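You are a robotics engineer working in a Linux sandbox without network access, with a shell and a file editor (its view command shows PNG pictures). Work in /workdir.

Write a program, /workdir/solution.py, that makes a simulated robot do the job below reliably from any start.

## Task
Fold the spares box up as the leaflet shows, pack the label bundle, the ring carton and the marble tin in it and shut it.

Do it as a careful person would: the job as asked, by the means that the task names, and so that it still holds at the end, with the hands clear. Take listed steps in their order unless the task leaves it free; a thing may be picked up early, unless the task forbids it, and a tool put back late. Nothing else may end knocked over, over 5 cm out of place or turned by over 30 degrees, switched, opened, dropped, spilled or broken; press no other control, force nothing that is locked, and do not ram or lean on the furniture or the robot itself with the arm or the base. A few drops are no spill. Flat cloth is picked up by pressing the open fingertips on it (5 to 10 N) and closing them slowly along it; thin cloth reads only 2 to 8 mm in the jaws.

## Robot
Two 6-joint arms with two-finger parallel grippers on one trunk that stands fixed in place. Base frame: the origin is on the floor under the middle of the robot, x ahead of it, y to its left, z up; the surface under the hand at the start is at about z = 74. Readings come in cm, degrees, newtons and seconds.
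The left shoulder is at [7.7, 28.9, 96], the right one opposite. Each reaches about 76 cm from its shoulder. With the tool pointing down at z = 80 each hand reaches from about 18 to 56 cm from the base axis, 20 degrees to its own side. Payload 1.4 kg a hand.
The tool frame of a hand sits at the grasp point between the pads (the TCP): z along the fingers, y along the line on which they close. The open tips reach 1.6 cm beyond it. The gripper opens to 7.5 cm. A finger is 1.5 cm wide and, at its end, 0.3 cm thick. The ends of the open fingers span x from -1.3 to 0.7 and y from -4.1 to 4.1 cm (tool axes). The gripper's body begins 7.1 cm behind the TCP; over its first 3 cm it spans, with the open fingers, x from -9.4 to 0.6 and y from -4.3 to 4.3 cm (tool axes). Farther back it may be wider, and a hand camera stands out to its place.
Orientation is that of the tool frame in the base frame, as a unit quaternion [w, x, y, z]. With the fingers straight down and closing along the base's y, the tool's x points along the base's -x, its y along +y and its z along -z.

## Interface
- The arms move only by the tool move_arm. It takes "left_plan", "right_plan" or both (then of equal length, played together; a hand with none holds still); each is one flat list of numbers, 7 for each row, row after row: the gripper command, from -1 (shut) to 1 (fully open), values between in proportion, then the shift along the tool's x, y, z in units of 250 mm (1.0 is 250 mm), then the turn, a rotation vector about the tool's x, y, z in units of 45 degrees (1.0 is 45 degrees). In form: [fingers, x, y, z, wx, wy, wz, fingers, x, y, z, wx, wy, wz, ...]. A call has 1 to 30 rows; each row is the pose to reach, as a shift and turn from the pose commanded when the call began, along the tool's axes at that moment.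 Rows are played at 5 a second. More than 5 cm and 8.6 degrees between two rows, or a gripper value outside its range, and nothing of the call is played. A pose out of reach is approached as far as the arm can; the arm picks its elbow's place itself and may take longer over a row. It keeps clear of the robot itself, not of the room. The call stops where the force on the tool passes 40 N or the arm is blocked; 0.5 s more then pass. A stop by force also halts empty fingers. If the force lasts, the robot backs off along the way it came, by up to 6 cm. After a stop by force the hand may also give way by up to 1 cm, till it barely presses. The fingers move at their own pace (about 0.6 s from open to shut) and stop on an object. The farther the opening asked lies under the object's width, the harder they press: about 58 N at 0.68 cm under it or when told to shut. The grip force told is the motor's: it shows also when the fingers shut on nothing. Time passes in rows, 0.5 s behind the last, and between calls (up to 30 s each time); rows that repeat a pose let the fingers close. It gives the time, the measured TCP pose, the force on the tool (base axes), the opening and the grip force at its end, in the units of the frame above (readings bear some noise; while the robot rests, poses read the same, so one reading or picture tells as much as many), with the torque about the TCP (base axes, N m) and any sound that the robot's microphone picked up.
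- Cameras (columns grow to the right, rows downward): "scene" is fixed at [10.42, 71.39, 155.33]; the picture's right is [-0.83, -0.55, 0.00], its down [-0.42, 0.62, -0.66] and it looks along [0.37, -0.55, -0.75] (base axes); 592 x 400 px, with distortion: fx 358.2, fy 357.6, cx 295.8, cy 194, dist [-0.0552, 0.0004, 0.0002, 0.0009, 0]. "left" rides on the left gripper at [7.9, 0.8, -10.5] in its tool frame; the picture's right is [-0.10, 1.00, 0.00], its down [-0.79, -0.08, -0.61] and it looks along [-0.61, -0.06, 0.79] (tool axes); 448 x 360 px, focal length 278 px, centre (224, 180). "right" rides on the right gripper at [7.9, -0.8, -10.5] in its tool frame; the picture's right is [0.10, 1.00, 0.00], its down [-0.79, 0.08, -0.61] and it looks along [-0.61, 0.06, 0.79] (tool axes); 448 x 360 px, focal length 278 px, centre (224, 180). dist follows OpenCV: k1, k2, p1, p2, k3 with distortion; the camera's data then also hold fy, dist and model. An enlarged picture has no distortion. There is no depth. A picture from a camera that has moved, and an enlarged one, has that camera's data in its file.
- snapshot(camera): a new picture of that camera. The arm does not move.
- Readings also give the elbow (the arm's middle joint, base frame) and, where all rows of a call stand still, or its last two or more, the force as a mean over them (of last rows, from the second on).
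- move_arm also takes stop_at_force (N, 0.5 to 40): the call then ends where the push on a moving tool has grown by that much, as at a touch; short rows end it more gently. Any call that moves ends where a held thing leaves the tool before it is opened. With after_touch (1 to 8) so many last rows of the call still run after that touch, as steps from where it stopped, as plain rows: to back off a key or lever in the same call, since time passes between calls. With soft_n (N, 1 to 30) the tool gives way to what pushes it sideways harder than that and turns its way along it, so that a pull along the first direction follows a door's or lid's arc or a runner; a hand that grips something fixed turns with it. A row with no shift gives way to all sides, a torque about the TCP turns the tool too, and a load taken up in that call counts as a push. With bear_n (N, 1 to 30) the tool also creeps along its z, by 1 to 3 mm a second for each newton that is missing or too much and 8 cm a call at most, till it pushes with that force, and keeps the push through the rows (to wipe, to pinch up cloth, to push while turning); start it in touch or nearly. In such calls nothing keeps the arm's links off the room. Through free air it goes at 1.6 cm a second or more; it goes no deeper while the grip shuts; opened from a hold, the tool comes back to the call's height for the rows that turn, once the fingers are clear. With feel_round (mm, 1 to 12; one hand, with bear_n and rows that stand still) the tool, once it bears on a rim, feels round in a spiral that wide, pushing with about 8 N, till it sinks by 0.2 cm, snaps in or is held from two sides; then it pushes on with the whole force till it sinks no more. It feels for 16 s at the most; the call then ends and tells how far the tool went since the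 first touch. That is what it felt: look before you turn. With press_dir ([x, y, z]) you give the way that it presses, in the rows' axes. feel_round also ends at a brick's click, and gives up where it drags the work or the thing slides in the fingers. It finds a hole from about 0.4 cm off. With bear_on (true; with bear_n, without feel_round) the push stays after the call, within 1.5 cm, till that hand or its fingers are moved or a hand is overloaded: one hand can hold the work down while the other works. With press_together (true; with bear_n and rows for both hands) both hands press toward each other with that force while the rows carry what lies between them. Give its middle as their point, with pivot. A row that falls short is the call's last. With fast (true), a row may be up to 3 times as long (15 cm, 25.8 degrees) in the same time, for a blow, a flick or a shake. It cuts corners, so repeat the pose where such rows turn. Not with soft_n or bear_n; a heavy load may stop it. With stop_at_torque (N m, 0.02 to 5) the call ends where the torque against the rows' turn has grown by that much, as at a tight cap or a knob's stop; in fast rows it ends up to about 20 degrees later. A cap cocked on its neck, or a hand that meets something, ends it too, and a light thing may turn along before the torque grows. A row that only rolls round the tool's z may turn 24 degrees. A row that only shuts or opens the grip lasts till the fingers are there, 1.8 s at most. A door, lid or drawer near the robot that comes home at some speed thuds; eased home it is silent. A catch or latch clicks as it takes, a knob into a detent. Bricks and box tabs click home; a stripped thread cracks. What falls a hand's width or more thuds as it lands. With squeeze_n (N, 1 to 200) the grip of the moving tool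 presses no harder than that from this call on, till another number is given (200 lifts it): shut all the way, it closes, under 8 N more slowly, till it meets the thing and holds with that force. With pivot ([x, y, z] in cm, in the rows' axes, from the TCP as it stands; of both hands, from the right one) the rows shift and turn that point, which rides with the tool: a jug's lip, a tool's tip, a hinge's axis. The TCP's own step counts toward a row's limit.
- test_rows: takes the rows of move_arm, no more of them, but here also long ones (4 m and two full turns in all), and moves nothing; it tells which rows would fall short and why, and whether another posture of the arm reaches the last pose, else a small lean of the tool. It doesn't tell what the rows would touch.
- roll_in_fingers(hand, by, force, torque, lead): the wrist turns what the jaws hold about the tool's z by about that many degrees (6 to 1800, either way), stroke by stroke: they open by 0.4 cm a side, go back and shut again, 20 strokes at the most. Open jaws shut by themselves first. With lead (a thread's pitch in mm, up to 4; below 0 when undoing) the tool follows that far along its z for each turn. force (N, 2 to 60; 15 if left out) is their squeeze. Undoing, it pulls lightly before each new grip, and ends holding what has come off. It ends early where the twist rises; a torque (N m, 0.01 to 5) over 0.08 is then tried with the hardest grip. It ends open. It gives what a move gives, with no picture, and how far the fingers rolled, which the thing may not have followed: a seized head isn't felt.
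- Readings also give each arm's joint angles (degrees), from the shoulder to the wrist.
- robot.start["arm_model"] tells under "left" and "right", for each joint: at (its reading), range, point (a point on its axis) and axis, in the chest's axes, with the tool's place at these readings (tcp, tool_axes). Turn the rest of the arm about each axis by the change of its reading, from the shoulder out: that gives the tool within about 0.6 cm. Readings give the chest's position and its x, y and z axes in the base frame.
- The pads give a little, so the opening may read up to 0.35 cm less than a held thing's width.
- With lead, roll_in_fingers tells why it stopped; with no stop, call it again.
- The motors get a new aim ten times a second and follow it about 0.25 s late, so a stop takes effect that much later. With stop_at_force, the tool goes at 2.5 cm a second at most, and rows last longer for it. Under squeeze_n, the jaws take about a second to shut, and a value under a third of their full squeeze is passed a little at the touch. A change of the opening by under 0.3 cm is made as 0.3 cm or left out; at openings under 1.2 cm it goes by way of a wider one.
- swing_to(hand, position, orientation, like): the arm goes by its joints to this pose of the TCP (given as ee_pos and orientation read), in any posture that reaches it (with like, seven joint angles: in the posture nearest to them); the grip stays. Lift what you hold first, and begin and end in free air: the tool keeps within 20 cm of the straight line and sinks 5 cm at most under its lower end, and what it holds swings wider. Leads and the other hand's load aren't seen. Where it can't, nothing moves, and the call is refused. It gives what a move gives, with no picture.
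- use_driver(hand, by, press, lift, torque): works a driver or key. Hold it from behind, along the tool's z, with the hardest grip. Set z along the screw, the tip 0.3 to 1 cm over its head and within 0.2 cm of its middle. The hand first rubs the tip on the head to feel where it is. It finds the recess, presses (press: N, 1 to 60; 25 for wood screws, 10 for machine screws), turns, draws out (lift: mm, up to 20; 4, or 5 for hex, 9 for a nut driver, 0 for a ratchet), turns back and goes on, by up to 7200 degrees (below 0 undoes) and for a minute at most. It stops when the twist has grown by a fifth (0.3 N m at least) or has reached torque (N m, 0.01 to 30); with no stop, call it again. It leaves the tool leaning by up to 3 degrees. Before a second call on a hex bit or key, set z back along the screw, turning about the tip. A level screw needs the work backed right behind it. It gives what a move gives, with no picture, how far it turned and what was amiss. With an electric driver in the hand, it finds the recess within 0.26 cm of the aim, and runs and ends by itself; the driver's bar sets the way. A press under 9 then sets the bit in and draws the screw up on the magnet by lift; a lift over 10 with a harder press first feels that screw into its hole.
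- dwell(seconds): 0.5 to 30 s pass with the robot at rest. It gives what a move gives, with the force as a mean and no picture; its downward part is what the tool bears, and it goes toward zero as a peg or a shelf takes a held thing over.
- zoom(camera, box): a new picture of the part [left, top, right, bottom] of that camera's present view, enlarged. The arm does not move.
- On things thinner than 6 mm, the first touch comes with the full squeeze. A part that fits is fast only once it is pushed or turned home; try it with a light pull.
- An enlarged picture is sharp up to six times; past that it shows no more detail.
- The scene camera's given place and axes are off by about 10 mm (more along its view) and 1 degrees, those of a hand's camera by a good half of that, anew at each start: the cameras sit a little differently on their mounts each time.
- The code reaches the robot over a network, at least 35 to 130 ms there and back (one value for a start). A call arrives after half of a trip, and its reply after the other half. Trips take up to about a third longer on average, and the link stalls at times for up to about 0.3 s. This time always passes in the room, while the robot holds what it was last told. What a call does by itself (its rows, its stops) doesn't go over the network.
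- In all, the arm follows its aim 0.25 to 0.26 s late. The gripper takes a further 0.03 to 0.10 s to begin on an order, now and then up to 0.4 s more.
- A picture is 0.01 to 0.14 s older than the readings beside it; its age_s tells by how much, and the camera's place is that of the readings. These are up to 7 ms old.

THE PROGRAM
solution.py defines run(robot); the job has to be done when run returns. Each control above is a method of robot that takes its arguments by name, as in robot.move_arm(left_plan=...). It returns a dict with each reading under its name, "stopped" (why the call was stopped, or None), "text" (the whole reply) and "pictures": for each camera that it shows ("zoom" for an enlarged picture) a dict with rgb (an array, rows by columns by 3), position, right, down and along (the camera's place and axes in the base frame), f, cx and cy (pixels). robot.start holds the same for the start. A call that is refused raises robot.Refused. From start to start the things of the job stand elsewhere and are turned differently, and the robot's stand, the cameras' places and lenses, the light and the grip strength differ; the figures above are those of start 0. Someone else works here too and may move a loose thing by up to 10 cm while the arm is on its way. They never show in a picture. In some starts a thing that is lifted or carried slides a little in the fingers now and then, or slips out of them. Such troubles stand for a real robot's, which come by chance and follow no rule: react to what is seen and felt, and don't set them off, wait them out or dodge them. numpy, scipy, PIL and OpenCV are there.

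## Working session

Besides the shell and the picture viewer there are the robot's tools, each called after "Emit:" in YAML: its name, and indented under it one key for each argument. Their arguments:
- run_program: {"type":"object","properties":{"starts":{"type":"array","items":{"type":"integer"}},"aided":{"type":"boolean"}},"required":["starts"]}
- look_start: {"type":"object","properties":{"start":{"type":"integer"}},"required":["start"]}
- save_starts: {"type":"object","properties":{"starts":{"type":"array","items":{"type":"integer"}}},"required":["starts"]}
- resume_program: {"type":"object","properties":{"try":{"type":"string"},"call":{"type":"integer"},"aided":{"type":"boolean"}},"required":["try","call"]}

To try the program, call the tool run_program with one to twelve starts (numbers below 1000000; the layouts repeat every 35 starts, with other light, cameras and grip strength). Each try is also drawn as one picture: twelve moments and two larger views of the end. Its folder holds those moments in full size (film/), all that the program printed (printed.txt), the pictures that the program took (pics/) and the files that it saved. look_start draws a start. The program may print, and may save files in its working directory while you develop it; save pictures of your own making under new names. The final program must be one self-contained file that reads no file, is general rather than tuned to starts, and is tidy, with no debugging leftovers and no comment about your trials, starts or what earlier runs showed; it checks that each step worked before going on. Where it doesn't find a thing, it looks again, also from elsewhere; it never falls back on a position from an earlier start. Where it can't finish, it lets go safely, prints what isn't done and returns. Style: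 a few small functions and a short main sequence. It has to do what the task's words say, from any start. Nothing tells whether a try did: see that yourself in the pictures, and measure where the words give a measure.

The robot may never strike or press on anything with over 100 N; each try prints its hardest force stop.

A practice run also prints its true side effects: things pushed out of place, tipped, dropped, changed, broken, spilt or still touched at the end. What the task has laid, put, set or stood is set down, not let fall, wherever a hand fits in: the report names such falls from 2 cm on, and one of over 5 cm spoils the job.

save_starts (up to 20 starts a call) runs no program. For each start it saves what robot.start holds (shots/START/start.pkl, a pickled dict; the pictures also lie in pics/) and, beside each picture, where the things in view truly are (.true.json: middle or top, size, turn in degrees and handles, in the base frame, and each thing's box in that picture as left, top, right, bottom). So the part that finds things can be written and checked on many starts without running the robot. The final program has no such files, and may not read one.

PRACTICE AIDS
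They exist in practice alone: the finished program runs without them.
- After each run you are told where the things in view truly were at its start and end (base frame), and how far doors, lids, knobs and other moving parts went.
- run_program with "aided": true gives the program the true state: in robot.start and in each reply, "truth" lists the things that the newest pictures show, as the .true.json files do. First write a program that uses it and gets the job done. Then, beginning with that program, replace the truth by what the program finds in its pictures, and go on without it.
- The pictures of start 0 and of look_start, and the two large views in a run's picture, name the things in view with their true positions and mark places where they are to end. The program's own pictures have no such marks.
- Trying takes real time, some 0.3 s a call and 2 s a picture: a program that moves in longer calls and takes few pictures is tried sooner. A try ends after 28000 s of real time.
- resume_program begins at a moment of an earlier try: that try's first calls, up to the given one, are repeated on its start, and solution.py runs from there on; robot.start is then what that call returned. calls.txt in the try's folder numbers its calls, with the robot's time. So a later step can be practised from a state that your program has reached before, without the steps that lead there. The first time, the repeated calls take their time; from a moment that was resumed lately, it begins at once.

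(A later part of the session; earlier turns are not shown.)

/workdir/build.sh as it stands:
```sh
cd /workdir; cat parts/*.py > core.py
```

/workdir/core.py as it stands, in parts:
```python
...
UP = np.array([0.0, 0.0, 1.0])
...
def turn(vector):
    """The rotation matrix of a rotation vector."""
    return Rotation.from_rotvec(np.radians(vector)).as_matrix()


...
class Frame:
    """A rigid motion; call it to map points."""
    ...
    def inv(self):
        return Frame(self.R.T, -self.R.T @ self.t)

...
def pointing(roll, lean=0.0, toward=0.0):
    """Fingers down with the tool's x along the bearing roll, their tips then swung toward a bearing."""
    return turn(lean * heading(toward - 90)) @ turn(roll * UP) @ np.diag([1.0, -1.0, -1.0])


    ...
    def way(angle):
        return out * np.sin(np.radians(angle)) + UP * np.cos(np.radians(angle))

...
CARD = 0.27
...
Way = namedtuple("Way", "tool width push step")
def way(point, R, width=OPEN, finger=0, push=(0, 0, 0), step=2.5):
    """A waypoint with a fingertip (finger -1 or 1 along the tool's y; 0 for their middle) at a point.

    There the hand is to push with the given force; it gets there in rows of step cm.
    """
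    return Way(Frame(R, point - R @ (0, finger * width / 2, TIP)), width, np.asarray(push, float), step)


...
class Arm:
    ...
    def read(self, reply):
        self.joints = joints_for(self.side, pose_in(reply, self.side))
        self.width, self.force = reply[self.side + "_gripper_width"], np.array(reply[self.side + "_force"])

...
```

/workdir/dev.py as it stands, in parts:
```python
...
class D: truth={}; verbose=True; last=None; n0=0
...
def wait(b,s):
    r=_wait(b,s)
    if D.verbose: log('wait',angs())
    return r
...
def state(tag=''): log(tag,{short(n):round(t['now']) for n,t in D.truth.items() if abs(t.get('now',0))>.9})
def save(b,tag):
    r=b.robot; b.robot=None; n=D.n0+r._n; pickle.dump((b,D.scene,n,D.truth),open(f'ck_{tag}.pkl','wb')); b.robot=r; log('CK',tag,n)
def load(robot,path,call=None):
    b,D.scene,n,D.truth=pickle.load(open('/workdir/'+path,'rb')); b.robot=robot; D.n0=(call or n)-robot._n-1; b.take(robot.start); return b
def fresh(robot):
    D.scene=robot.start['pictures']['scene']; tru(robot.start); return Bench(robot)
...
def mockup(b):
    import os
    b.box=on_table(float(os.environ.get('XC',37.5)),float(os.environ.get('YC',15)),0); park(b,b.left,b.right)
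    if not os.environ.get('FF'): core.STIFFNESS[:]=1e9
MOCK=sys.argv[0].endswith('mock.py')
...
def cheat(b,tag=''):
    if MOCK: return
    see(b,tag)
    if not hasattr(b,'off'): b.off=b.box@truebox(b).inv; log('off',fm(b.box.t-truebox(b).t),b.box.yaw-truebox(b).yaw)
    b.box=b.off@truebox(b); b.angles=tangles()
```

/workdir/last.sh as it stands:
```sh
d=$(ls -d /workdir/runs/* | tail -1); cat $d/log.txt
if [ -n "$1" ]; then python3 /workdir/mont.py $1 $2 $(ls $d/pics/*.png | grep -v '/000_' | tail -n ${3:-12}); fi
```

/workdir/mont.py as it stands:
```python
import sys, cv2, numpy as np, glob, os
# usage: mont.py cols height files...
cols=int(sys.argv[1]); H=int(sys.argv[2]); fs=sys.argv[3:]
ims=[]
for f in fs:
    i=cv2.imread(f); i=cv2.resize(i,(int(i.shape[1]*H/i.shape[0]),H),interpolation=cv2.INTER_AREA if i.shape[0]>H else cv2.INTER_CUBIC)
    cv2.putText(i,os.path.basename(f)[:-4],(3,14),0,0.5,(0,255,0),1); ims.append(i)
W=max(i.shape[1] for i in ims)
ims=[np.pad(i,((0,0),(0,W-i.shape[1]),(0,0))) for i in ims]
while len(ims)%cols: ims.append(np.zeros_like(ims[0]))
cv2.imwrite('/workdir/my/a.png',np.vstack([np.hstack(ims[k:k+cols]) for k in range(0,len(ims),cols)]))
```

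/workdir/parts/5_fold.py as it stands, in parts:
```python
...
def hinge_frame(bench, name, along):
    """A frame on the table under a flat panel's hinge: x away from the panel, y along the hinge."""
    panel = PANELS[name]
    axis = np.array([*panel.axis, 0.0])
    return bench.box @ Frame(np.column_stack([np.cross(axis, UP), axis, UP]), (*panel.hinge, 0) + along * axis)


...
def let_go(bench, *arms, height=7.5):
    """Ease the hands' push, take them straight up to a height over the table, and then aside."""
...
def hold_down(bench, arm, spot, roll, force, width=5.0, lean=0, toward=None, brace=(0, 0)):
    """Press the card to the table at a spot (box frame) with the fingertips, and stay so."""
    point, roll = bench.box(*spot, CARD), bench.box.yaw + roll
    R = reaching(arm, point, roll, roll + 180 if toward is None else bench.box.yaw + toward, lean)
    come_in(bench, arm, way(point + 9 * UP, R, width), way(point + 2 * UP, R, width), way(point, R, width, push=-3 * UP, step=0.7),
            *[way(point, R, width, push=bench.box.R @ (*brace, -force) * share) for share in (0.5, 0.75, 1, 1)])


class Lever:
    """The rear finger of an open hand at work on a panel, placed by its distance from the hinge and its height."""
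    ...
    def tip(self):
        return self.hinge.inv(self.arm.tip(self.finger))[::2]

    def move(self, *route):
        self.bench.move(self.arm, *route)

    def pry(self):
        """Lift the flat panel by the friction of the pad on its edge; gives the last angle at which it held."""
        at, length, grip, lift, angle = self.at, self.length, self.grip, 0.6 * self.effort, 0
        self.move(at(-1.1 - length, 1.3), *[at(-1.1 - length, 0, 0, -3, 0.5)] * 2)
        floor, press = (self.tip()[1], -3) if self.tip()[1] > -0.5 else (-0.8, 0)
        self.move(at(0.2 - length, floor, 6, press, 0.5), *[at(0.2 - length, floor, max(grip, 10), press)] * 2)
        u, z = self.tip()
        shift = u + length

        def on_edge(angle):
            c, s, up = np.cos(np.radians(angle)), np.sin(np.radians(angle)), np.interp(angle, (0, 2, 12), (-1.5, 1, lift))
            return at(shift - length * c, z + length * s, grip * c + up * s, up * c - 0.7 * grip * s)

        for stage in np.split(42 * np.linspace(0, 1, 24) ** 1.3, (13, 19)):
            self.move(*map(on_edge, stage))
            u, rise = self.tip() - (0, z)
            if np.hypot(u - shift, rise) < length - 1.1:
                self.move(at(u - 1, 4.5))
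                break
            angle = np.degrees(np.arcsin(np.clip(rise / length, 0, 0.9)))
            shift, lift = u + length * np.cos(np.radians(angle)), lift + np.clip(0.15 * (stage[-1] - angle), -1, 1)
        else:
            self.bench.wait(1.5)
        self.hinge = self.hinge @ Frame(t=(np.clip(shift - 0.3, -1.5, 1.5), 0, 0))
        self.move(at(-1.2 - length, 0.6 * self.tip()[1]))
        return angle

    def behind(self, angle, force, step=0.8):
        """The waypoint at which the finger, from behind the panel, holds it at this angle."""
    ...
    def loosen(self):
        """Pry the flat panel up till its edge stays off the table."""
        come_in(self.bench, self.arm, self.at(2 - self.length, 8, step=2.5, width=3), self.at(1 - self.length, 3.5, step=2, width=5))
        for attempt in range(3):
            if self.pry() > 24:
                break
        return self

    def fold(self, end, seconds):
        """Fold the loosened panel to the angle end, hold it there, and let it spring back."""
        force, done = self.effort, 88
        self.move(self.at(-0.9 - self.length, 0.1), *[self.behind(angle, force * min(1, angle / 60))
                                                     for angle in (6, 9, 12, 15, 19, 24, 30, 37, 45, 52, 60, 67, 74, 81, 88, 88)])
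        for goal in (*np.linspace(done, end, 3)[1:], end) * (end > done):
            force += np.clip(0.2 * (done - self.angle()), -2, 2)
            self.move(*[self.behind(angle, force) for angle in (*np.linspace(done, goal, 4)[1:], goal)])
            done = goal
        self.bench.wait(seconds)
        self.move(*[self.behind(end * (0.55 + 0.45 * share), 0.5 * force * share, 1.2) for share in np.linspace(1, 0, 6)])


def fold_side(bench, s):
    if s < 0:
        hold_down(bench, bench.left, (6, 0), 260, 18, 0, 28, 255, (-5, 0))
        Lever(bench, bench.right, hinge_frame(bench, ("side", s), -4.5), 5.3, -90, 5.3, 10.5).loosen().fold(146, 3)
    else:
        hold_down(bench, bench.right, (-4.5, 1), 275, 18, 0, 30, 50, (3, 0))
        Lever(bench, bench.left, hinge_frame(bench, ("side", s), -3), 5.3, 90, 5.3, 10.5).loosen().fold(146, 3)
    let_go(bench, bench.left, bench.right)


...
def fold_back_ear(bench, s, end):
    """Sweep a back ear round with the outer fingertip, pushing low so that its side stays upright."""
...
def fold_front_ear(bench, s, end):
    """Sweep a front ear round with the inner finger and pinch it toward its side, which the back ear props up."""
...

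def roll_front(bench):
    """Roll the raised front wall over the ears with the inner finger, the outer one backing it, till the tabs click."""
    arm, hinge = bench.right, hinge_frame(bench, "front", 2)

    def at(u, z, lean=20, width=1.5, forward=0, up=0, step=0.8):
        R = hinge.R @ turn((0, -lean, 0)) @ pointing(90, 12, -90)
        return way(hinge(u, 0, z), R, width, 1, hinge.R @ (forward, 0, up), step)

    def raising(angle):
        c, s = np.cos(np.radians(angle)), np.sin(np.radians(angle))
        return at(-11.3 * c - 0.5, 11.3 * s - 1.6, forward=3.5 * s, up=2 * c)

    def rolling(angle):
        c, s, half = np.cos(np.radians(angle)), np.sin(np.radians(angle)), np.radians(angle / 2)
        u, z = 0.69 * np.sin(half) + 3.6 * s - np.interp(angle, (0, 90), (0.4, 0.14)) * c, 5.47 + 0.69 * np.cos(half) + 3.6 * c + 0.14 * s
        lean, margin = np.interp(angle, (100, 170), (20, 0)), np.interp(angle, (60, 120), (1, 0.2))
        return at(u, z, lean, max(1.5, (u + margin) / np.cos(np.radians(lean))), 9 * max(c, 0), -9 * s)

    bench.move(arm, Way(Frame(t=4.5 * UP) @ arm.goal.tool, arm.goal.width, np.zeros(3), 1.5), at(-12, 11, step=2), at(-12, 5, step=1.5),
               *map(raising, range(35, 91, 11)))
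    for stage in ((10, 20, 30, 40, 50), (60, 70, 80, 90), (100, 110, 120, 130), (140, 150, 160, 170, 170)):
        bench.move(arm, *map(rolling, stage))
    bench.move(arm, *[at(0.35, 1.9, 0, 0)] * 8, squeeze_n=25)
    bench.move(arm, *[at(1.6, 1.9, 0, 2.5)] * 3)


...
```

Emit:
resume_program:
  try: "runs/050_start17"
  call: 109
  aided: true

```text
start 17: the program ran to its end; ended at 303 s after 31 calls; force stops 0; side effects: none; picture: runs/055_start17/film.png
truly, at the start (base frame, cm): spares box middle [37.7, 15.2, 74.1], turned -9.0 degrees; label bundle middle [38.2, -11.5, 74.9], turned -142.0 degrees; spares box inside top [37.8, 15.3, 74.3], turned -9.0 degrees; ring carton middle [27.7, -28.0, 75.0], turned -120.0 degrees; marble tin middle [27.5, -10.7, 75.0], turned -42.0 degrees; spares box back wall middle [39.4, 25.6, 74.1], turned to 0.0 degrees (shut 90.0, open 0.0); spares box left side middle [25.1, 17.2, 74.1], turned to 0.0 degrees (shut 90.0, open 0.0); spares box front wall middle [36.1, 4.7, 74.1], turned to -0.0 degrees (shut 90.0, open 0.0); spares box left back ear middle [26.7, 27.5, 74.1], turned to 0.0 degrees (shut 90.0, open 0.0); spares box wall top middle [35.6, 1.8, 74.1], turned to -0.0 degrees (shut 90.0, open 0.0); spares box right side middle [50.4, 13.2, 74.1], turned to 0.0 degrees (shut 90.0, open 0.0); spares box left front ear middle [23.4, 6.8, 74.1], turned to -0.0 degrees (shut 90.0, open 0.0); spares box inner wall middle [35.1, -1.1, 74.1], turned to 0.0 degrees (shut 90.0, open 0.0); spares box right back ear middle [52.0, 23.6, 74.1], turned to 0.0 degrees (shut 90.0, open 0.0); spares box right front ear middle [48.7, 2.8, 74.1], turned to -0.0 degrees (shut 90.0, open 0.0); spares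 box lid middle [40.9, 35.6, 74.1], turned to 0.0 degrees (shut 90.0, open 0.0)
truly, at the end (base frame, cm): spares box middle [38.1, 13.2, 74.2], turned 2.0 degrees; label bundle middle [38.2, -11.5, 74.9], turned -142.0 degrees; spares box inside top [38.1, 13.3, 74.3], turned 2.0 degrees; ring carton middle [27.7, -28.0, 75.0], turned -120.0 degrees; marble tin middle [27.5, -10.7, 75.0], turned -42.0 degrees; spares box inner wall middle [38.5, 0.7, 80.9], turned to -0.3 degrees (shut 90.0, open 0.0); spares box wall top middle [38.5, 1.2, 78.1], turned to 38.1 degrees (shut 90.0, open 0.0); spares box front wall middle [38.4, 3.3, 75.9], turned to 42.1 degrees (shut 90.0, open 0.0); spares box left back ear middle [30.1, 21.0, 77.3], turned to 80.3 degrees (shut 90.0, open 0.0); spares box left front ear middle [30.5, 4.6, 77.3], turned to 74.7 degrees (shut 90.0, open 0.0); spares box back wall middle [37.8, 23.7, 74.2], turned to -0.0 degrees (shut 90.0, open 0.0); spares box lid middle [37.5, 33.8, 74.1], turned to 0.0 degrees (shut 90.0, open 0.0); spares box right front ear middle [46.3, 5.0, 77.3], turned to 74.0 degrees (shut 90.0, open 0.0); spares box left lid wing middle [25.8, 33.8, 74.2], turned to 0.0 degrees (shut 90.0, open 0.0); spares box right back ear middle [45.7, 21.3, 77.3], turned to 82.4 degrees (shut 90.0, open 0.0); spares box lid flap middle [37.3, 43.4, 74.2], turned to 0.0 degrees (shut 90.0, open 0.0)
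truly, parts that move: spares box back wall turns from 90 (shut) to 0 (open) degrees: 0 at the start, 0 to 0 on the way, -0 at the end; spares box left side turns from 90 (shut) to 0 (open) degrees: 0 at the start, 0 to 86.3 on the way, 86.3 at the end; spares box front wall turns from 90 (shut) to 0 (open) degrees: -0 at the start, -0 to 92.8 on the way, 42.1 at the end; spares box left back ear turns from 90 (shut) to 0 (open) degrees: 0 at the start, 0 to 80.6 on the way, 80.3 at the end; spares box wall top turns from 90 (shut) to 0 (open) degrees: -0 at the start, -0 to 82.1 on the way, 38.1 at the end; spares box right side turns from 90 (shut) to 0 (open) degrees: 0 at the start, 0 to 86.3 on the way, 86.3 at the end; spares box left front ear turns from 90 (shut) to 0 (open) degrees: -0 at the start, -0 to 126.2 on the way, 74.7 at the end; spares box inner wall turns from 90 (shut) to 0 (open) degrees: 0 at the start, -1.3 to 12.3 on the way, -0.3 at the end
```

```bash
cd /workdir; ./last.sh 3 400 1; tail -1 $(ls -d runs/* | tail -1)/calls.txt
```

```text
109 come_in l -3.4,0.9,0.1 e-0.9,0.4,-0.1 F-2,5,24 w0.0 [38.2,14.5 2] ls=79 lbe=81 lfe=70 rfe=72 rbe=83 rs=78
110 come_in r -2.2,-15.7,3.5 e-0.2,-0.0,-0.4 F1,0,1 w5.0 [38.2,14.4 2] 
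111 pry r -2.4,-16.8,0.1 e-0.4,-0.3,-0.4 F0,-1,7 w7.5 
112 pry r -2.5,-14.8,0.3 e-0.5,0.4,0.1 F-4,-14,6 w7.5 
113 pry r -2.4,-14.0,4.1 e-0.4,0.3,0.3 F-2,-11,0 w7.5 iw=12 wt=12 fw=8
114 pry r -2.1,-7.4,7.3 e-0.1,5.7,1.3 F-0,-0,-2 w7.5 fw=0 wt=22 iw=-1
115 pry r -2.1,-8.4,4.9 e-0.1,-0.1,-0.1 F-4,-4,0 w7.5 [38.3,14.4 2] 
116 pry r -2.2,-16.4,2.9 e-0.2,-0.2,-0.2 F3,2,-1 w7.5 
117 pry r -2.4,-16.3,0.2 e-0.4,-0.3,-0.3 F-0,1,8 w7.5 
118 pry r -2.5,-14.2,0.4 e-0.5,0.5,0.2 F-3,-13,3 w7.5 iw=0
119 pry r -1.9,-9.7,4.7 e0.1,4.0,0.8 F-0,-5,-2 w7.5 iw=7 wt=47 fw=21
120 pry r -2.1,-11.0,4.4 e-0.1,-0.5,-0.6 F-3,-4,0 w7.5 iw=6 wt=40
121 pry r -2.2,-15.8,2.7 e-0.2,-0.1,-0.2 F3,3,-1 w7.5 iw=1 wt=26 fw=9
122 pry r -2.4,-16.0,0.2 e-0.4,-0.4,-0.4 F-1,-1,8 w7.5 
123 pry r -2.2,-9.3,1.4 e-0.2,5.0,1.2 F-3,-5,2 w7.5 fw=16 wt=45 iw=8
124 pry r -1.9,-4.5,4.7 e0.1,4.1,0.5 F-1,-4,-5 w7.5 iw=1 wt=26 fw=85 lfe=88 ls=72 rfe=88 rs=72
125 pry r -1.9,-6.2,4.3 e0.1,-0.8,-0.7 F-4,-6,-1 w7.5 wt=24 fw=67 lfe=81 rfe=81
126 pry r -2.1,-14.1,2.7 e-0.1,0.1,-0.1 F3,2,-1 w7.5 fw=41 lfe=70 rfe=72
127 fold r -1.9,-2.7,10.7 e0.1,1.8,0.3 F-5,-5,-0 w2.9 [38.3,14.3 2] ls=70 wt=25 rs=71
wait 
129 fold r -2.2,-9.0,7.4 e-0.2,0.4,-0.2 F4,5,-0 w7.1 
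131 roll_fron r -1.9,-7.8,10.0 e0.1,1.3,0.6 F-2,-4,-0 w1.5 [38.3,14.3 1] iw=4 wt=34 fw=77 lfe=84 rfe=85
132 roll_fron r -2.1,-4.4,8.7 e-0.1,2.6,0.9 F-2,-3,6 w4.1 iw=10 wt=52 lfe=88 rfe=88
133 roll_fron r -1.9,-4.0,7.4 e0.1,2.2,2.1 F-2,-0,16 w5.0 iw=12 wt=70 ls=76 fw=79 lfe=102 rfe=102 rs=76
134 roll_fron r -1.9,-2.9,6.2 e0.1,3.4,3.0 F-3,-2,15 w3.8 wt=72 ls=84 fw=93 lfe=126 rfe=126 rs=84
135 roll_fron r -1.8,-3.8,5.7 e0.2,3.5,3.7 F-4,-2,13 w1.6 
136 roll_fron r -1.7,-4.6,5.5 e0.3,3.0,3.6 F-1,3,13 w0.0 wt=74
137 roll_fron r -1.7,-4.1,5.6 e0.3,3.4,3.7 F-1,3,12 w2.5 wt=82 fw=85 ls=86 lfe=115 rfe=115 rs=86
138 let_go l -3.1,13.5,9.2 e-0.0,0.1,-0.4 F-3,-2,-1 w0.0 r -1.9,-16.8,9.7 e0.2,-0.1,0.2 F3,3,0 w2.5 [38.1,13.2 2] iw=-0 wt=38 fw=42 lfe=75 rfe=74
see  
 {'ls': 86, 'fw': 42, 'lbe': 80, 'wt': 38, 'rs': 86, 'lfe': 75, 'rbe': 82, 'rfe': 74}
CK front 139
140 302.8 s zoom
```

```bash
cd /workdir; python3 - <<'E'
p='parts/5_fold.py'; s=open(p).read()
s=s.replace("gives the last angle at which it held","gives the height to which it held")
s=s.replace("            if self.pry() > 24:","            if self.pry() > 2.2:").replace("        return angle\n\n    def behind","        return length * np.sin(np.radians(angle))\n\n    def behind")
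s=s.replace("        else:\n            self.bench.wait(1.5)\n","")
s=s.replace("def fold_side(bench, s):","def fold_side(bench, s, end, seconds):").replace(".fold(146, 3)",".fold(end, seconds)")
s=s[:s.index('def roll_front(')]
s+='''def roll_front(bench, hinge):
    """Raise the loosened front wall and roll it over the ears with the inner finger, the outer one backing it."""
    arm = bench.right

    def at(u, z, lean=25, width=1.5, push=(0, 0), step=0.8):
        R = hinge.R @ turn((0, -lean, 0)) @ pointing(90, 12, -90)
        return way(hinge(u, 0, z), R, width, 1, hinge.R @ (push[0], 0, push[1]), step)

    def slope(angle):
        return np.array([-np.cos(np.radians(angle)), np.sin(np.radians(angle))])

    def pushing(wall, roll, force, forward=0):
        steep, fold = wall + roll, (0, CARD / 2) + 5.33 * slope(wall) + 0.69 * slope(wall + min(roll, 90))
        edge = fold + 5.2 * slope(steep) - (0.45, 1.4)
        face = fold + 3.6 * slope(steep) - np.interp(steep, (90, 180), (0.4, 0.14)) * slope(steep + 90)
        u, z = edge + np.clip((steep - 70) / 30, 0, 1) * (face - edge)
        lean, margin = np.interp(roll, (100, 170), (25, 0)), np.interp(roll, (50, 100), (1, 0.2))
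        return at(u, z, lean, max(1.5, (u + margin) / np.cos(np.radians(lean))), force * slope(min(steep, 180) + 90) + (forward, 0))

    bench.move(arm, at(-13, 3, step=2), at(-13, 1.1))
    bench.move(arm, pushing(0, 22, 0, 2), *[pushing(wall, 33, 3.5, 4 - wall / 20) for wall in range(3, 44, 10)])
    bench.move(arm, *[pushing(wall, 33, 4.2) for wall in range(50, 91, 10)])
    for stage in ((40, 50, 60), (70, 80, 90), (100, 110, 120, 130), (140, 150, 160, 170, 170)):
        bench.move(arm, *[pushing(90, roll, np.interp(roll, (33, 50, 90, 100, 140, 170), (6, 8.5, 9, 10, 8, 2)), 2 * (50 < roll < 120))
                          for roll in stage])
    bench.move(arm, *[at(0.35, 1.9, 0, 0)] * 8, squeeze_n=25)
    bench.move(arm, *[at(1.6, 1.9, 0, 2.5)] * 3)


def fold_front(bench):
    hold_down(bench, bench.left, (-2.5, 0.5), 230, 18, 0, 25, 285, (0, -3))
    lever = Lever(bench, bench.right, hinge_frame(bench, "front", 2), 11.2, 90, 3.4, 13.5).loosen()
    roll_front(bench, hinge_frame(bench, "front", 2))
    let_go(bench, bench.left, bench.right)
'''
open(p,'w').write(s)
E
sh build.sh
cat > solution.py <<'E'
import sys; sys.path.insert(0,'/workdir')
from dev import *
@guard
def run(robot):
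    if MOCK: b=fresh(robot); mockup(b); D.verbose=False
    else: b=load(robot,'runs/039_start17/ck_cal.pkl',46); D.now=D.truth
    cheat(b)
    for s,e,t in ((-1,140,12),(1,152,3)):
        fold_side(b,s,e,t); cheat(b)
    state(); save(b,'sides'); D.verbose=False
    hold_down(b, b.right, (2, -16), 180, 10)
    for s in (-1, 1):
        fold_back_ear(b, s, 155); cheat(b)
    let_go(b, b.left, b.right); cheat(b)
    hold_down(b, b.left, (-2, 15), 190, 10); D.verbose=not MOCK
    for s in (-1, 1):
        fold_front_ear(b, s, 158); cheat(b)
    let_go(b, b.left, b.right); cheat(b)
    state(); save(b,'ears')
    fold_front(b); cheat(b)
    state(); save(b,'front')
E
FF=1 GAP=1.0 python3 mock.py 17;  python3 mock.py 17; cat tmp/log.txt | tail -1
```

```text
start 17 calls 73
start 17 calls 73
CK front 73
```

Emit:
resume_program:
  try: "runs/039_start17"
  call: 46
  aided: true

```text
start 17: the program ran to its end; ended at 284 s after 82 calls; force stops 0; side effects: none; picture: runs/056_start17/film.png
truly, at the start (base frame, cm): spares box middle [37.7, 15.2, 74.1], turned -9.0 degrees; label bundle middle [38.2, -11.5, 74.9], turned -142.0 degrees; spares box inside top [37.8, 15.3, 74.3], turned -9.0 degrees; ring carton middle [27.7, -28.0, 75.0], turned -120.0 degrees; marble tin middle [27.5, -10.7, 75.0], turned -42.0 degrees; spares box back wall middle [39.4, 25.6, 74.1], turned to 0.0 degrees (shut 90.0, open 0.0); spares box left side middle [25.1, 17.2, 74.1], turned to 0.0 degrees (shut 90.0, open 0.0); spares box front wall middle [36.1, 4.7, 74.1], turned to -0.0 degrees (shut 90.0, open 0.0); spares box left back ear middle [26.7, 27.5, 74.1], turned to 0.0 degrees (shut 90.0, open 0.0); spares box wall top middle [35.6,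 1.8, 74.1], turned to -0.0 degrees (shut 90.0, open 0.0); spares box right side middle [50.4, 13.2, 74.1], turned to 0.0 degrees (shut 90.0, open 0.0); spares box left front ear middle [23.4, 6.8, 74.1], turned to -0.0 degrees (shut 90.0, open 0.0); spares box inner wall middle [35.1, -1.1, 74.1], turned to 0.0 degrees (shut 90.0, open 0.0); spares box right back ear middle [52.0, 23.6, 74.1], turned to 0.0 degrees (shut 90.0, open 0.0); spares box right front ear middle [48.7, 2.8, 74.1], turned to -0.0 degrees (shut 90.0, open 0.0); spares box lid middle [40.9, 35.6, 74.1], turned to 0.0 degrees (shut 90.0, open 0.0)
truly, at the end (base frame, cm): spares box middle [38.5, 14.3, 74.2], turned 2.0 degrees; label bundle middle [38.2, -11.5, 74.9], turned -142.0 degrees; spares box inside top [38.5, 14.4, 74.3], turned 2.0 degrees; ring carton middle [27.7, -28.0, 75.0], turned -120.0 degrees; marble tin middle [27.5, -10.7, 75.0], turned -42.0 degrees; spares box inner wall middle [39.0, -1.5, 76.3], turned to 4.9 degrees (shut 90.0, open 0.0); spares box left back ear middle [30.3, 21.9, 77.4], turned to 82.4 degrees (shut 90.0, open 0.0); spares box wall top middle [39.0, 0.8, 74.4], turned to 36.6 degrees (shut 90.0, open 0.0); spares box back wall middle [38.1, 24.8, 74.2], turned to 0.0 degrees (shut 90.0, open 0.0); spares box front wall middle [38.9, 3.7, 74.1], turned to -0.0 degrees (shut 90.0, open 0.0); spares box left front ear middle [30.9, 6.0, 77.4], turned to 82.5 degrees (shut 90.0, open 0.0); spares box lid middle [37.8, 34.9, 74.2], turned to -0.0 degrees (shut 90.0, open 0.0); spares box right back ear middle [45.8, 22.4, 77.2], turned to 84.8 degrees (shut 90.0, open 0.0); spares box left lid wing middle [26.0, 34.8, 74.2], turned to 0.0 degrees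 (shut 90.0, open 0.0); spares box right front ear middle [46.4, 6.6, 77.2], turned to 83.6 degrees (shut 90.0, open 0.0); spares box left side middle [27.8, 13.9, 76.8], turned to 77.6 degrees (shut 90.0, open 0.0)
truly, parts that move: spares box back wall turns from 90 (shut) to 0 (open) degrees: 0 at the start, -0.1 to 0 on the way, 0 at the end; spares box left side turns from 90 (shut) to 0 (open) degrees: 0 at the start, 0 to 137.1 on the way, 77.6 at the end; spares box front wall turns from 90 (shut) to 0 (open) degrees: -0 at the start, -0 to 5.7 on the way, -0 at the end; spares box left back ear turns from 90 (shut) to 0 (open) degrees: 0 at the start, -5.1 to 149.3 on the way, 82.4 at the end; spares box wall top turns from 90 (shut) to 0 (open) degrees: -0 at the start, -0 to 36.6 on the way, 36.6 at the end; spares box right side turns from 90 (shut) to 0 (open) degrees: 0 at the start, 0 to 141.7 on the way, 82.1 at the end; spares box left front ear turns from 90 (shut) to 0 (open) degrees: -0 at the start, -5.1 to 150 on the way, 82.5 at the end; spares box inner wall turns from 90 (shut) to 0 (open) degrees: 0 at the start, 0 to 14.6 on the way, 4.9 at the end
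```

```bash
cd /workdir; ./last.sh 3 400 1 | grep -v ' pry '; tail -1 $(ls -d runs/* | tail -1)/calls.txt
```

```text
see  [37.5,14.9 -2] 
off -0.4,-0.5,0.0 -0.7522769722726652
47 come_in l 5.0,0.1,-0.1 e-1.0,0.1,-0.4 F3,2,22 w0.0 
48 come_in r -12.4,-4.6,3.6 e-0.4,-0.1,-0.3 F0,1,1 w5.0 
55 fold r -7.5,-4.6,4.3 e0.4,-0.1,-0.3 F-7,-5,-1 w3.0 ls=92
56 fold r -6.2,-4.5,4.0 e-0.1,-0.0,-0.3 F-6,-6,1 w3.0 ls=111
57 fold r -4.8,-4.5,3.0 e-0.3,0.0,-0.1 F-7,-6,5 w3.0 ls=135 lfe=-2 lbe=-2
58 fold r -4.8,-4.5,3.0 e-0.3,0.0,-0.2 F-5,-3,5 w3.0 lfe=-3 lbe=-3
wait ls=137 lfe=-5 lbe=-5
60 fold r -8.2,-4.5,4.1 e0.1,-0.0,-0.3 F2,6,-0 w3.9 ls=82 lfe=-1 lbe=-1
61 let_go l 5.0,13.6,9.3 e0.3,0.0,-0.3 F-3,-0,1 w0.0 r -6.2,-17.5,9.5 e-0.1,-0.1,0.1 F2,2,-0 w3.9 [38.6,14.3 2] 
see  
63 come_in r -5.0,0.3,0.1 e-0.5,-0.7,-0.2 F-5,-2,25 w0.0 
64 come_in l 11.7,2.6,3.5 e-0.3,-0.4,-0.4 F1,-0,2 w5.0 rfe=1
71 fold l 7.9,2.8,4.0 e-1.0,-0.2,-0.5 F8,-0,-2 w3.0 [38.6,14.3 2] rs=101
72 fold l 7.2,2.9,3.7 e0.6,-0.1,-0.3 F6,-1,0 w3.0 rs=111
73 fold l 5.7,2.9,2.8 e0.7,-0.1,0.3 F6,0,5 w3.0 rs=136 rbe=-2 rfe=-2
74 fold l 5.4,2.9,2.5 e0.4,-0.1,0.0 F3,1,9 w3.0 rs=140 rbe=-9 rfe=-9
wait [38.6,14.4 2] rs=142 rbe=-15 rfe=-15
76 fold l 9.3,3.1,4.2 e0.1,0.1,-0.3 F-4,1,-1 w3.0 rs=85 rbe=-1 rfe=-1
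77 let_go l 5.8,14.2,9.4 e-0.0,0.3,-0.0 F4,-1,-1 w3.0 r -5.4,-16.3,9.4 e-0.1,0.0,-0.2 F2,3,-1 w0.0 [38.4,14.4 2] rs=82
see  
 {'ls': 81, 'lbe': -1, 'rs': 82, 'lfe': -1, 'rbe': -1, 'rfe': -1}
CK sides 78
see  lbe=82 ls=73
see  rbe=85 rs=72
see  
95 come_in r -10.0,-12.0,3.6 e0.3,0.2,0.1 F-3,-3,0 w4.1 lfe=40 ls=92
96 swing_ear r -8.9,-8.8,3.7 e-0.0,0.9,0.2 F-2,-4,1 w5.8 lfe=88
97 swing_ear r -9.2,-5.1,3.3 e-0.2,-1.1,-0.2 F-3,-6,1 w2.5 [38.5,14.4 2] lfe=150 ls=88
wait 
99 swing_ear r -9.7,-11.2,8.1 e-0.1,0.2,0.0 F1,0,-1 w5.5 lfe=83 ls=78
see  
101 come_in r 9.8,-11.8,3.7 e-0.4,0.4,-0.1 F6,2,-0 w4.1 rfe=40 rs=92
102 swing_ear r 8.7,-8.6,4.2 e-0.2,0.9,0.2 F-5,-5,0 w5.8 rfe=86 rs=88
103 swing_ear r 9.7,-5.2,3.8 e0.5,-1.3,0.1 F-5,-7,1 w2.1 rfe=151
wait 
105 swing_ear r 9.6,-11.1,8.6 e0.1,0.1,0.1 F-0,1,-1 w5.6 [38.4,14.4 2] rfe=84 rs=82
see  
107 let_go l -2.6,15.2,9.3 e-0.0,0.1,-0.1 F-0,-1,-2 w5.0 r 5.5,-16.8,9.3 e-0.3,-0.2,-0.2 F3,2,0 w5.6 
see  
 {'ls': 78, 'lbe': 82, 'rs': 82, 'lfe': 82, 'rbe': 85, 'rfe': 84}
CK ears 108
109 come_in l -3.2,0.9,0.1 e-0.7,0.4,-0.2 F-0,7,24 w0.0 
110 come_in r -2.3,-15.7,3.6 e-0.3,-0.0,-0.3 F1,-0,2 w5.0 [38.5,14.3 2] 
117 roll_fron r -2.2,-21.8,0.7 e-0.2,-0.2,-0.1 F-0,0,1 w1.5 
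118 roll_fron r -1.8,-11.4,9.5 e0.2,2.8,1.8 F-1,-1,-0 w1.5 iw=5 wt=37
119 roll_fron r -2.3,-6.2,8.5 e-0.3,1.2,0.0 F-2,-2,0 w3.4 
120 roll_fron r -3.5,-5.6,5.1 e-1.5,0.9,-1.7 F-3,-3,1 w4.9 
121 roll_fron r -3.7,-7.4,1.2 e-1.7,-1.5,-3.3 F1,1,2 w5.2 
122 roll_fron r -3.7,-7.8,0.5 e-1.7,-1.6,-2.3 F-2,-2,4 w3.9 
123 roll_fron r -2.4,-7.9,1.2 e-0.4,-0.6,-0.8 F-3,-4,1 w1.6 
124 roll_fron r -2.0,-7.3,1.8 e-0.0,0.3,-0.1 F3,5,-1 w0.0 
125 roll_fron r -2.0,-7.7,1.8 e0.0,-0.2,-0.1 F2,3,-2 w2.5 
126 let_go l -2.7,13.7,9.4 e0.2,0.2,-0.1 F-3,-1,0 w0.0 r -2.0,-17.1,9.3 e0.2,-0.2,-0.1 F3,2,-0 w2.5 
see  
 {'ls': 78, 'lbe': 82, 'wt': 37, 'rs': 82, 'lfe': 82, 'iw': 5, 'rbe': 85, 'rfe': 84}
CK front 127
128 284.2 s zoom
```

```bash
cd /workdir; grep ' pry ' runs/056_start17/log.txt | tail -6; python3 - <<'E'
p='parts/5_fold.py'; s=open(p).read()
i=s.index("    bench.move(arm, at(-13, 3, step=2)"); j=s.index("    bench.move(arm, *[at(0.35, 1.9, 0, 0)]")
s=s[:i]+'''    bench.move(arm, Way(Frame(t=4.5 * UP) @ arm.goal.tool, arm.goal.width, np.zeros(3), 1.5), at(-10.5, 11.5, step=2), at(-10.5, 6.5, step=1.5))
    bench.move(arm, pushing(35, 25, 0), *[pushing(wall, 33, min(4.2, (wall - 40) / 8)) for wall in range(42, 91, 8)])
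    force = 8
    for stage in ((40, 50, 60), (70, 80, 90), (100, 110, 120), (130, 140, 150)):
        bench.move(arm, *[pushing(90, roll, force * min(1, roll / 50), 2.5 * (roll < 120)) for roll in (*stage, stage[-1])])
        u, _, z = hinge.inv(arm.tip(1))
        force += np.clip(0.2 * (stage[-1] - np.degrees(np.arctan2(u - 0.6, z - 5.6))), -2, 4)
    bench.move(arm, *[pushing(90, roll, share * force) for roll, share in ((160, 0.6), (170, 0.2), (170, 0))])
'''+s[j:]
s=s.replace("face = fold + 3.6 *","face = fold + 4.0 *").replace("at(0.35, 1.9, 0, 0)","at(0.35, 1.6, 0, 0)").replace("at(1.6, 1.9, 0, 2.5)","at(1.6, 1.6, 0, 2.5)")
s=s.replace("13.5).loosen()\n","13.5).loosen()\n    lever.length = 10.7\n    lever.fold(100, 0.5)\n")
s=s.replace("(*np.linspace(done, end, 3)[1:], end) * (end > done)","(*np.linspace(done, end, 3)[1:], end) if end > 110 else (end,)")
open(p,'w').write(s)
E
sh build.sh
cat > solution.py <<'E'
import sys; sys.path.insert(0,'/workdir')
from dev import *
@guard
def run(robot):
    if MOCK: b=fresh(robot); mockup(b); D.verbose=False
    else: b=load(robot,'runs/056_start17/ck_ears.pkl',109); D.now=D.truth
    fold_front(b); cheat(b)
    state(); save(b,'front')
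E
FF=1 GAP=1.0 python3 mock.py 17;  python3 mock.py 17; cat tmp/log.txt | tail -1; sed -n '107,111p' runs/056_start17/calls.txt
```

```text
111 pry r -2.5,-16.8,0.2 e-0.5,-0.3,-0.4 F2,1,8 w7.5 
112 pry r -2.6,-14.8,0.3 e-0.6,0.4,0.1 F-2,-14,5 w7.5 
113 pry r -2.5,-13.7,4.3 e-0.5,0.6,0.6 F-0,-11,1 w7.5 iw=15 wt=17 fw=6
114 pry r -1.7,-6.5,7.9 e0.3,6.4,2.0 F-2,-2,-1 w7.5 fw=1 wt=37 iw=4
115 pry r -1.9,-7.4,4.8 e0.1,-0.1,-0.2 F-5,-4,0 w7.5 
116 pry r -2.4,-16.1,3.0 e-0.4,-0.2,-0.1 F4,3,-0 w7.5 wt=27
start 17 calls 24
start 17 calls 24
CK front 24
107 235.9 s zoom
108 238.9 s move_arm
109 239.0 s zoom
110 244.2 s move_arm
111 248.2 s move_arm
```

Emit:
resume_program:
  try: "runs/056_start17"
  call: 109
  aided: true

```text
start 17: the program ran to its end; ended at 296 s after 23 calls; force stops 0; side effects: none; picture: runs/057_start17/film.png
truly, at the start (base frame, cm): spares box middle [37.7, 15.2, 74.1], turned -9.0 degrees; label bundle middle [38.2, -11.5, 74.9], turned -142.0 degrees; spares box inside top [37.8, 15.3, 74.3], turned -9.0 degrees; ring carton middle [27.7, -28.0, 75.0], turned -120.0 degrees; marble tin middle [27.5, -10.7, 75.0], turned -42.0 degrees; spares box back wall middle [39.4, 25.6, 74.1], turned to 0.0 degrees (shut 90.0, open 0.0); spares box left side middle [25.1, 17.2, 74.1], turned to 0.0 degrees (shut 90.0, open 0.0); spares box front wall middle [36.1, 4.7, 74.1], turned to -0.0 degrees (shut 90.0, open 0.0); spares box left back ear middle [26.7, 27.5, 74.1], turned to 0.0 degrees (shut 90.0, open 0.0); spares box wall top middle [35.6, 1.8, 74.1], turned to -0.0 degrees (shut 90.0, open 0.0); spares box right side middle [50.4, 13.2, 74.1], turned to 0.0 degrees (shut 90.0, open 0.0); spares box left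 front ear middle [23.4, 6.8, 74.1], turned to -0.0 degrees (shut 90.0, open 0.0); spares box inner wall middle [35.1, -1.1, 74.1], turned to 0.0 degrees (shut 90.0, open 0.0); spares box right back ear middle [52.0, 23.6, 74.1], turned to 0.0 degrees (shut 90.0, open 0.0); spares box right front ear middle [48.7, 2.8, 74.1], turned to -0.0 degrees (shut 90.0, open 0.0); spares box lid middle [40.9, 35.6, 74.1], turned to 0.0 degrees (shut 90.0, open 0.0)
truly, at the end (base frame, cm): spares box middle [38.5, 14.2, 74.2], turned 2.0 degrees; label bundle middle [38.2, -11.5, 74.9], turned -142.0 degrees; spares box inside top [38.5, 14.4, 74.3], turned 2.0 degrees; ring carton middle [27.7, -28.0, 75.0], turned -120.0 degrees; marble tin middle [27.5, -10.7, 75.0], turned -42.0 degrees; spares box inner wall middle [39.0, -1.4, 76.4], turned to 4.4 degrees (shut 90.0, open 0.0); spares box left back ear middle [30.4, 21.9, 77.4], turned to 82.4 degrees (shut 90.0, open 0.0); spares box wall top middle [39.0, 0.7, 74.4], turned to 38.6 degrees (shut 90.0, open 0.0); spares box back wall middle [38.1, 24.8, 74.2], turned to 0.0 degrees (shut 90.0, open 0.0); spares box left front ear middle [30.9, 6.0, 77.4], turned to 82.5 degrees (shut 90.0, open 0.0); spares box front wall middle [38.9, 3.6, 74.2], turned to 0.1 degrees (shut 90.0, open 0.0); spares box lid middle [37.8, 34.8, 74.2], turned to -0.0 degrees (shut 90.0, open 0.0); spares box right back ear middle [45.8, 22.3, 77.2], turned to 84.8 degrees (shut 90.0, open 0.0); spares box left lid wing middle [26.0, 34.8, 74.2], turned to 0.0 degrees (shut 90.0, open 0.0); spares box right front ear middle [46.4, 6.6, 77.2], turned to 83.6 degrees (shut 90.0, open 0.0); spares box left side middle [27.8, 13.8, 76.8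], turned to 77.6 degrees (shut 90.0, open 0.0)
truly, parts that move: spares box back wall turns from 90 (shut) to 0 (open) degrees: 0 at the start, -0.1 to 0 on the way, 0 at the end; spares box left side turns from 90 (shut) to 0 (open) degrees: 0 at the start, 0 to 137.1 on the way, 77.6 at the end; spares box front wall turns from 90 (shut) to 0 (open) degrees: -0 at the start, -0 to 5.6 on the way, 0.1 at the end; spares box left back ear turns from 90 (shut) to 0 (open) degrees: 0 at the start, -5.1 to 149.3 on the way, 82.4 at the end; spares box wall top turns from 90 (shut) to 0 (open) degrees: -0 at the start, -0 to 38.6 on the way, 38.6 at the end; spares box right side turns from 90 (shut) to 0 (open) degrees: 0 at the start, 0 to 141.7 on the way, 82.1 at the end; spares box left front ear turns from 90 (shut) to 0 (open) degrees: -0 at the start, -5.1 to 150 on the way, 82.5 at the end; spares box inner wall turns from 90 (shut) to 0 (open) degrees: 0 at the start, 0 to 14.7 on the way, 4.4 at the end
```

```bash
cd /workdir; ./last.sh 3 400 1; tail -1 $(ls -d runs/* | tail -1)/calls.txt
```

```text
109 come_in l -3.2,0.9,0.1 e-0.7,0.4,-0.2 F-2,5,25 w0.0 [38.4,14.4 2] ls=78 lbe=82 lfe=82 rfe=84 rbe=85 rs=82
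110 come_in r -2.3,-15.6,3.5 e-0.3,-0.0,-0.3 F1,0,1 w5.0 [38.5,14.3 2] 
111 pry r -2.5,-16.8,0.1 e-0.5,-0.3,-0.4 F0,-0,7 w7.5 
112 pry r -2.6,-14.8,0.3 e-0.6,0.4,0.1 F-3,-15,5 w7.5 
113 pry r -2.5,-13.7,4.4 e-0.5,0.6,0.6 F-1,-12,1 w7.5 iw=15 wt=18 fw=6
114 pry r -1.7,-6.5,8.0 e0.3,6.4,2.0 F-1,-1,-1 w7.5 fw=1 iw=4 wt=39
115 pry r -2.0,-7.3,4.9 e0.0,-0.0,-0.2 F-5,-5,-0 w7.5 
116 pry r -2.5,-16.0,3.0 e-0.5,-0.1,-0.1 F3,2,-1 w7.5 wt=28
117 fold r -2.0,-4.4,10.3 e0.0,1.9,0.4 F-5,-5,-1 w3.0 iw=4 wt=39
118 fold r -2.3,-3.7,9.7 e-0.3,0.6,-0.1 F-5,-6,-1 w3.0 
wait 
120 fold r -2.3,-10.0,7.7 e-0.3,0.1,-0.4 F5,5,-1 w6.4 
121 roll_fron r -2.5,-19.3,6.1 e-0.5,-0.2,-0.1 F0,0,1 w1.5 
122 roll_fron r -2.2,-6.1,8.7 e-0.2,1.2,-0.1 F-3,-4,0 w3.6 
123 roll_fron r -2.9,-4.8,6.0 e-0.9,1.5,-0.9 F-2,-1,1 w5.2 
124 roll_fron r -3.0,-6.1,2.6 e-1.0,-0.3,-1.8 F-0,0,2 w5.5 [38.5,14.2 2] 
125 roll_fron r -3.0,-7.5,1.0 e-1.0,-1.6,-1.8 F-2,-4,1 w4.5 
126 roll_fron r -2.5,-7.5,0.9 e-0.5,-0.9,-1.0 F-3,-3,1 w3.0 
127 roll_fron r -2.0,-7.5,1.4 e-0.0,-0.2,-0.2 F-3,-5,-0 w1.7 
128 roll_fron r -2.1,-7.8,1.2 e-0.1,-0.2,-0.4 F3,3,-1 w0.0 
129 roll_fron r -2.1,-7.7,1.4 e-0.1,-0.1,-0.2 F-1,1,-2 w2.5 
130 let_go l -2.5,13.4,9.4 e0.4,-0.0,-0.1 F-3,0,-1 w0.0 r -2.4,-17.0,9.5 e-0.1,-0.1,0.1 F3,3,1 w2.5 
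see  
 {'ls': 78, 'lbe': 82, 'wt': 39, 'rs': 82, 'lfe': 82, 'iw': 4, 'rbe': 85, 'rfe': 84}
CK front 131
132 296.2 s zoom
```

```bash
cd /workdir; python3 - <<'E'
p='parts/5_fold.py'; s=open(p).read()
s=s[:s.index('def roll_front(')]
s+='''def roll_front(bench, hinge):
    """Raise the loosened front wall and roll it over the ears with the inner finger, the outer one backing it."""
    arm = bench.right

    def at(u, z, lean, width=1.5, push=(0, 0), step=0.8):
        R = hinge.R @ turn((0, -lean, 0)) @ pointing(90, 12, -90)
        return way(hinge(u, 0, z), R, width, 1, hinge.R @ (push[0], 0, push[1]), step)

    def slope(angle):
        return np.array([-np.cos(np.radians(angle)), np.sin(np.radians(angle))])

    def raising(angle, force):
        return at(*8.3 * slope(angle), np.interp(angle, (40, 80), (40, 25)), push=force * slope(min(angle + 120, 200)))

    def rolling(angle, force, forward=0):
        fold = (0, 5.47) + 0.69 * slope(90 + min(angle, 90))
        u, z = fold + np.interp(angle, (60, 90), (3.5, 3.8)) * slope(90 + angle) - 0.2 * slope(180 + angle)
        lean, margin = np.interp(angle, (100, 170), (25, 0)), np.interp(angle, (60, 100), (1, 0.2))
        return at(u, z, lean, max(1.5, (u + margin) / np.cos(np.radians(lean))), force * slope(min(180 + angle, 270)) + (forward, 0))

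    bench.move(arm, at(-13, 3, 40, step=2), at(-12, 1.8, 40), at(-9, 2, 40))
    for stage in ((17, 24, 31, 38), (45, 52, 59, 66), (73, 80, 87, 94), (101, 108, 115)):
        bench.move(arm, *[raising(angle, 3) for angle in stage])
    force = 4.5
    for stage in ((65, 72, 80), (87, 93, 100), (107, 113, 120), (130, 140, 150)):
        bench.move(arm, *[rolling(angle, force, 2 * (angle < 120)) for angle in (*stage, stage[-1])])
        u, _, z = hinge.inv(arm.tip(1))
        force += np.clip(0.2 * (stage[-1] - np.degrees(np.arctan2(u - 0.6, z - 5.6))), -2, 4)
    bench.move(arm, *[rolling(angle, share * force) for angle, share in ((160, 0.6), (170, 0.2), (170, 0))])
    bench.move(arm, *[at(0.35, 1.7, 0, 0)] * 8, squeeze_n=25)
    bench.move(arm, *[at(1.6, 1.7, 0, 2.5)] * 3)


def fold_front(bench):
    hold_down(bench, bench.left, (-2.5, 0.5), 230, 18, 0, 25, 285, (0, -3))
    Lever(bench, bench.right, hinge_frame(bench, "front", 2), 11.2, 90, 3.4, 13).loosen()
    roll_front(bench, hinge_frame(bench, "front", 2))
    let_go(bench, bench.left, bench.right)
'''
s=s.replace("(*np.linspace(done, end, 3)[1:], end) if end > 110 else (end,)","(*np.linspace(done, end, 3)[1:], end)")
open(p,'w').write(s)
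E
sh build.sh
FF=1 GAP=1.0 python3 mock.py 17;  python3 mock.py 17; cat tmp/log.txt | tail -1
```

```text
start 17 calls 22
start 17 calls 22
CK front 22
```

Emit:
resume_program:
  try: "runs/056_start17"
  call: 109
  aided: true

```text
start 17: the program ran to its end; ended at 290 s after 22 calls; force stops 0; side effects: none; picture: runs/058_start17/film.png
truly, at the start (base frame, cm): spares box middle [37.7, 15.2, 74.1], turned -9.0 degrees; label bundle middle [38.2, -11.5, 74.9], turned -142.0 degrees; spares box inside top [37.8, 15.3, 74.3], turned -9.0 degrees; ring carton middle [27.7, -28.0, 75.0], turned -120.0 degrees; marble tin middle [27.5, -10.7, 75.0], turned -42.0 degrees; spares box back wall middle [39.4, 25.6, 74.1], turned to 0.0 degrees (shut 90.0, open 0.0); spares box left side middle [25.1, 17.2, 74.1], turned to 0.0 degrees (shut 90.0, open 0.0); spares box front wall middle [36.1, 4.7, 74.1], turned to -0.0 degrees (shut 90.0, open 0.0); spares box left back ear middle [26.7, 27.5, 74.1], turned to 0.0 degrees (shut 90.0, open 0.0); spares box wall top middle [35.6, 1.8, 74.1], turned to -0.0 degrees (shut 90.0, open 0.0); spares box right side middle [50.4, 13.2, 74.1], turned to 0.0 degrees (shut 90.0, open 0.0); spares box left front ear middle [23.4, 6.8, 74.1], turned to -0.0 degrees (shut 90.0, open 0.0); spares box inner wall middle [35.1, -1.1, 74.1], turned to 0.0 degrees (shut 90.0, open 0.0); spares box right back ear middle [52.0, 23.6, 74.1], turned to 0.0 degrees (shut 90.0, open 0.0); spares box right front ear middle [48.7, 2.8, 74.1], turned to -0.0 degrees (shut 90.0, open 0.0); spares box lid middle [40.9, 35.6, 74.1], turned to 0.0 degrees (shut 90.0, open 0.0)
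truly, at the end (base frame, cm): spares box middle [38.3, 17.3, 74.2], turned 0.0 degrees; label bundle middle [38.2, -11.5, 74.9], turned -142.0 degrees; spares box inside top [38.3, 17.5, 74.3], turned 0.0 degrees; ring carton middle [27.7, -28.0, 75.0], turned -120.0 degrees; marble tin middle [27.5, -10.7, 75.0], turned -42.0 degrees; spares box left back ear middle [28.7, 25.3, 78.0], turned to 82.1 degrees (shut 90.0, open 0.0); spares box back wall middle [38.3, 27.9, 74.2], turned to 0.0 degrees (shut 90.0, open 0.0); spares box inner wall middle [38.3, 8.9, 82.5], turned to 2.3 degrees (shut 90.0, open 0.0); spares box wall top middle [38.3, 8.2, 79.6], turned to 27.1 degrees (shut 90.0, open 0.0); spares box front wall middle [38.3, 8.7, 76.7], turned to 75.4 degrees (shut 90.0, open 0.0); spares box lid middle [38.3, 38.0, 74.1], turned to -0.0 degrees (shut 90.0, open 0.0); spares box right back ear middle [47.8, 25.2, 78.0], turned to 84.6 degrees (shut 90.0, open 0.0); spares box left front ear middle [28.7, 9.8, 78.1], turned to 90.0 degrees (shut 90.0, open 0.0); spares box left side middle [26.5, 17.3, 76.2], turned to 50.8 degrees (shut 90.0, open 0.0); spares box left lid wing middle [26.6, 38.3, 74.2], turned to 0.0 degrees (shut 90.0, open 0.0); spares box right front ear middle [47.8, 9.8, 78.1], turned to 90.3 degrees (shut 90.0, open 0.0)
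truly, parts that move: spares box back wall turns from 90 (shut) to 0 (open) degrees: 0 at the start, 0 to 0 on the way, 0 at the end; spares box left side turns from 90 (shut) to 0 (open) degrees: 0 at the start, 0 to 79.8 on the way, 50.8 at the end; spares box front wall turns from 90 (shut) to 0 (open) degrees: -0 at the start, -0 to 130.5 on the way, 75.4 at the end; spares box left back ear turns from 90 (shut) to 0 (open) degrees: 0 at the start, 0 to 82.4 on the way, 82.1 at the end; spares box wall top turns from 90 (shut) to 0 (open) degrees: -0 at the start, -0 to 53 on the way, 27.1 at the end; spares box right side turns from 90 (shut) to 0 (open) degrees: 0 at the start, 0 to 82.1 on the way, 29.4 at the end; spares box left front ear turns from 90 (shut) to 0 (open) degrees: -0 at the start, -0 to 153.5 on the way, 90 at the end; spares box inner wall turns from 90 (shut) to 0 (open) degrees: 0 at the start, -0.4 to 13.9 on the way, 2.3 at the end
```

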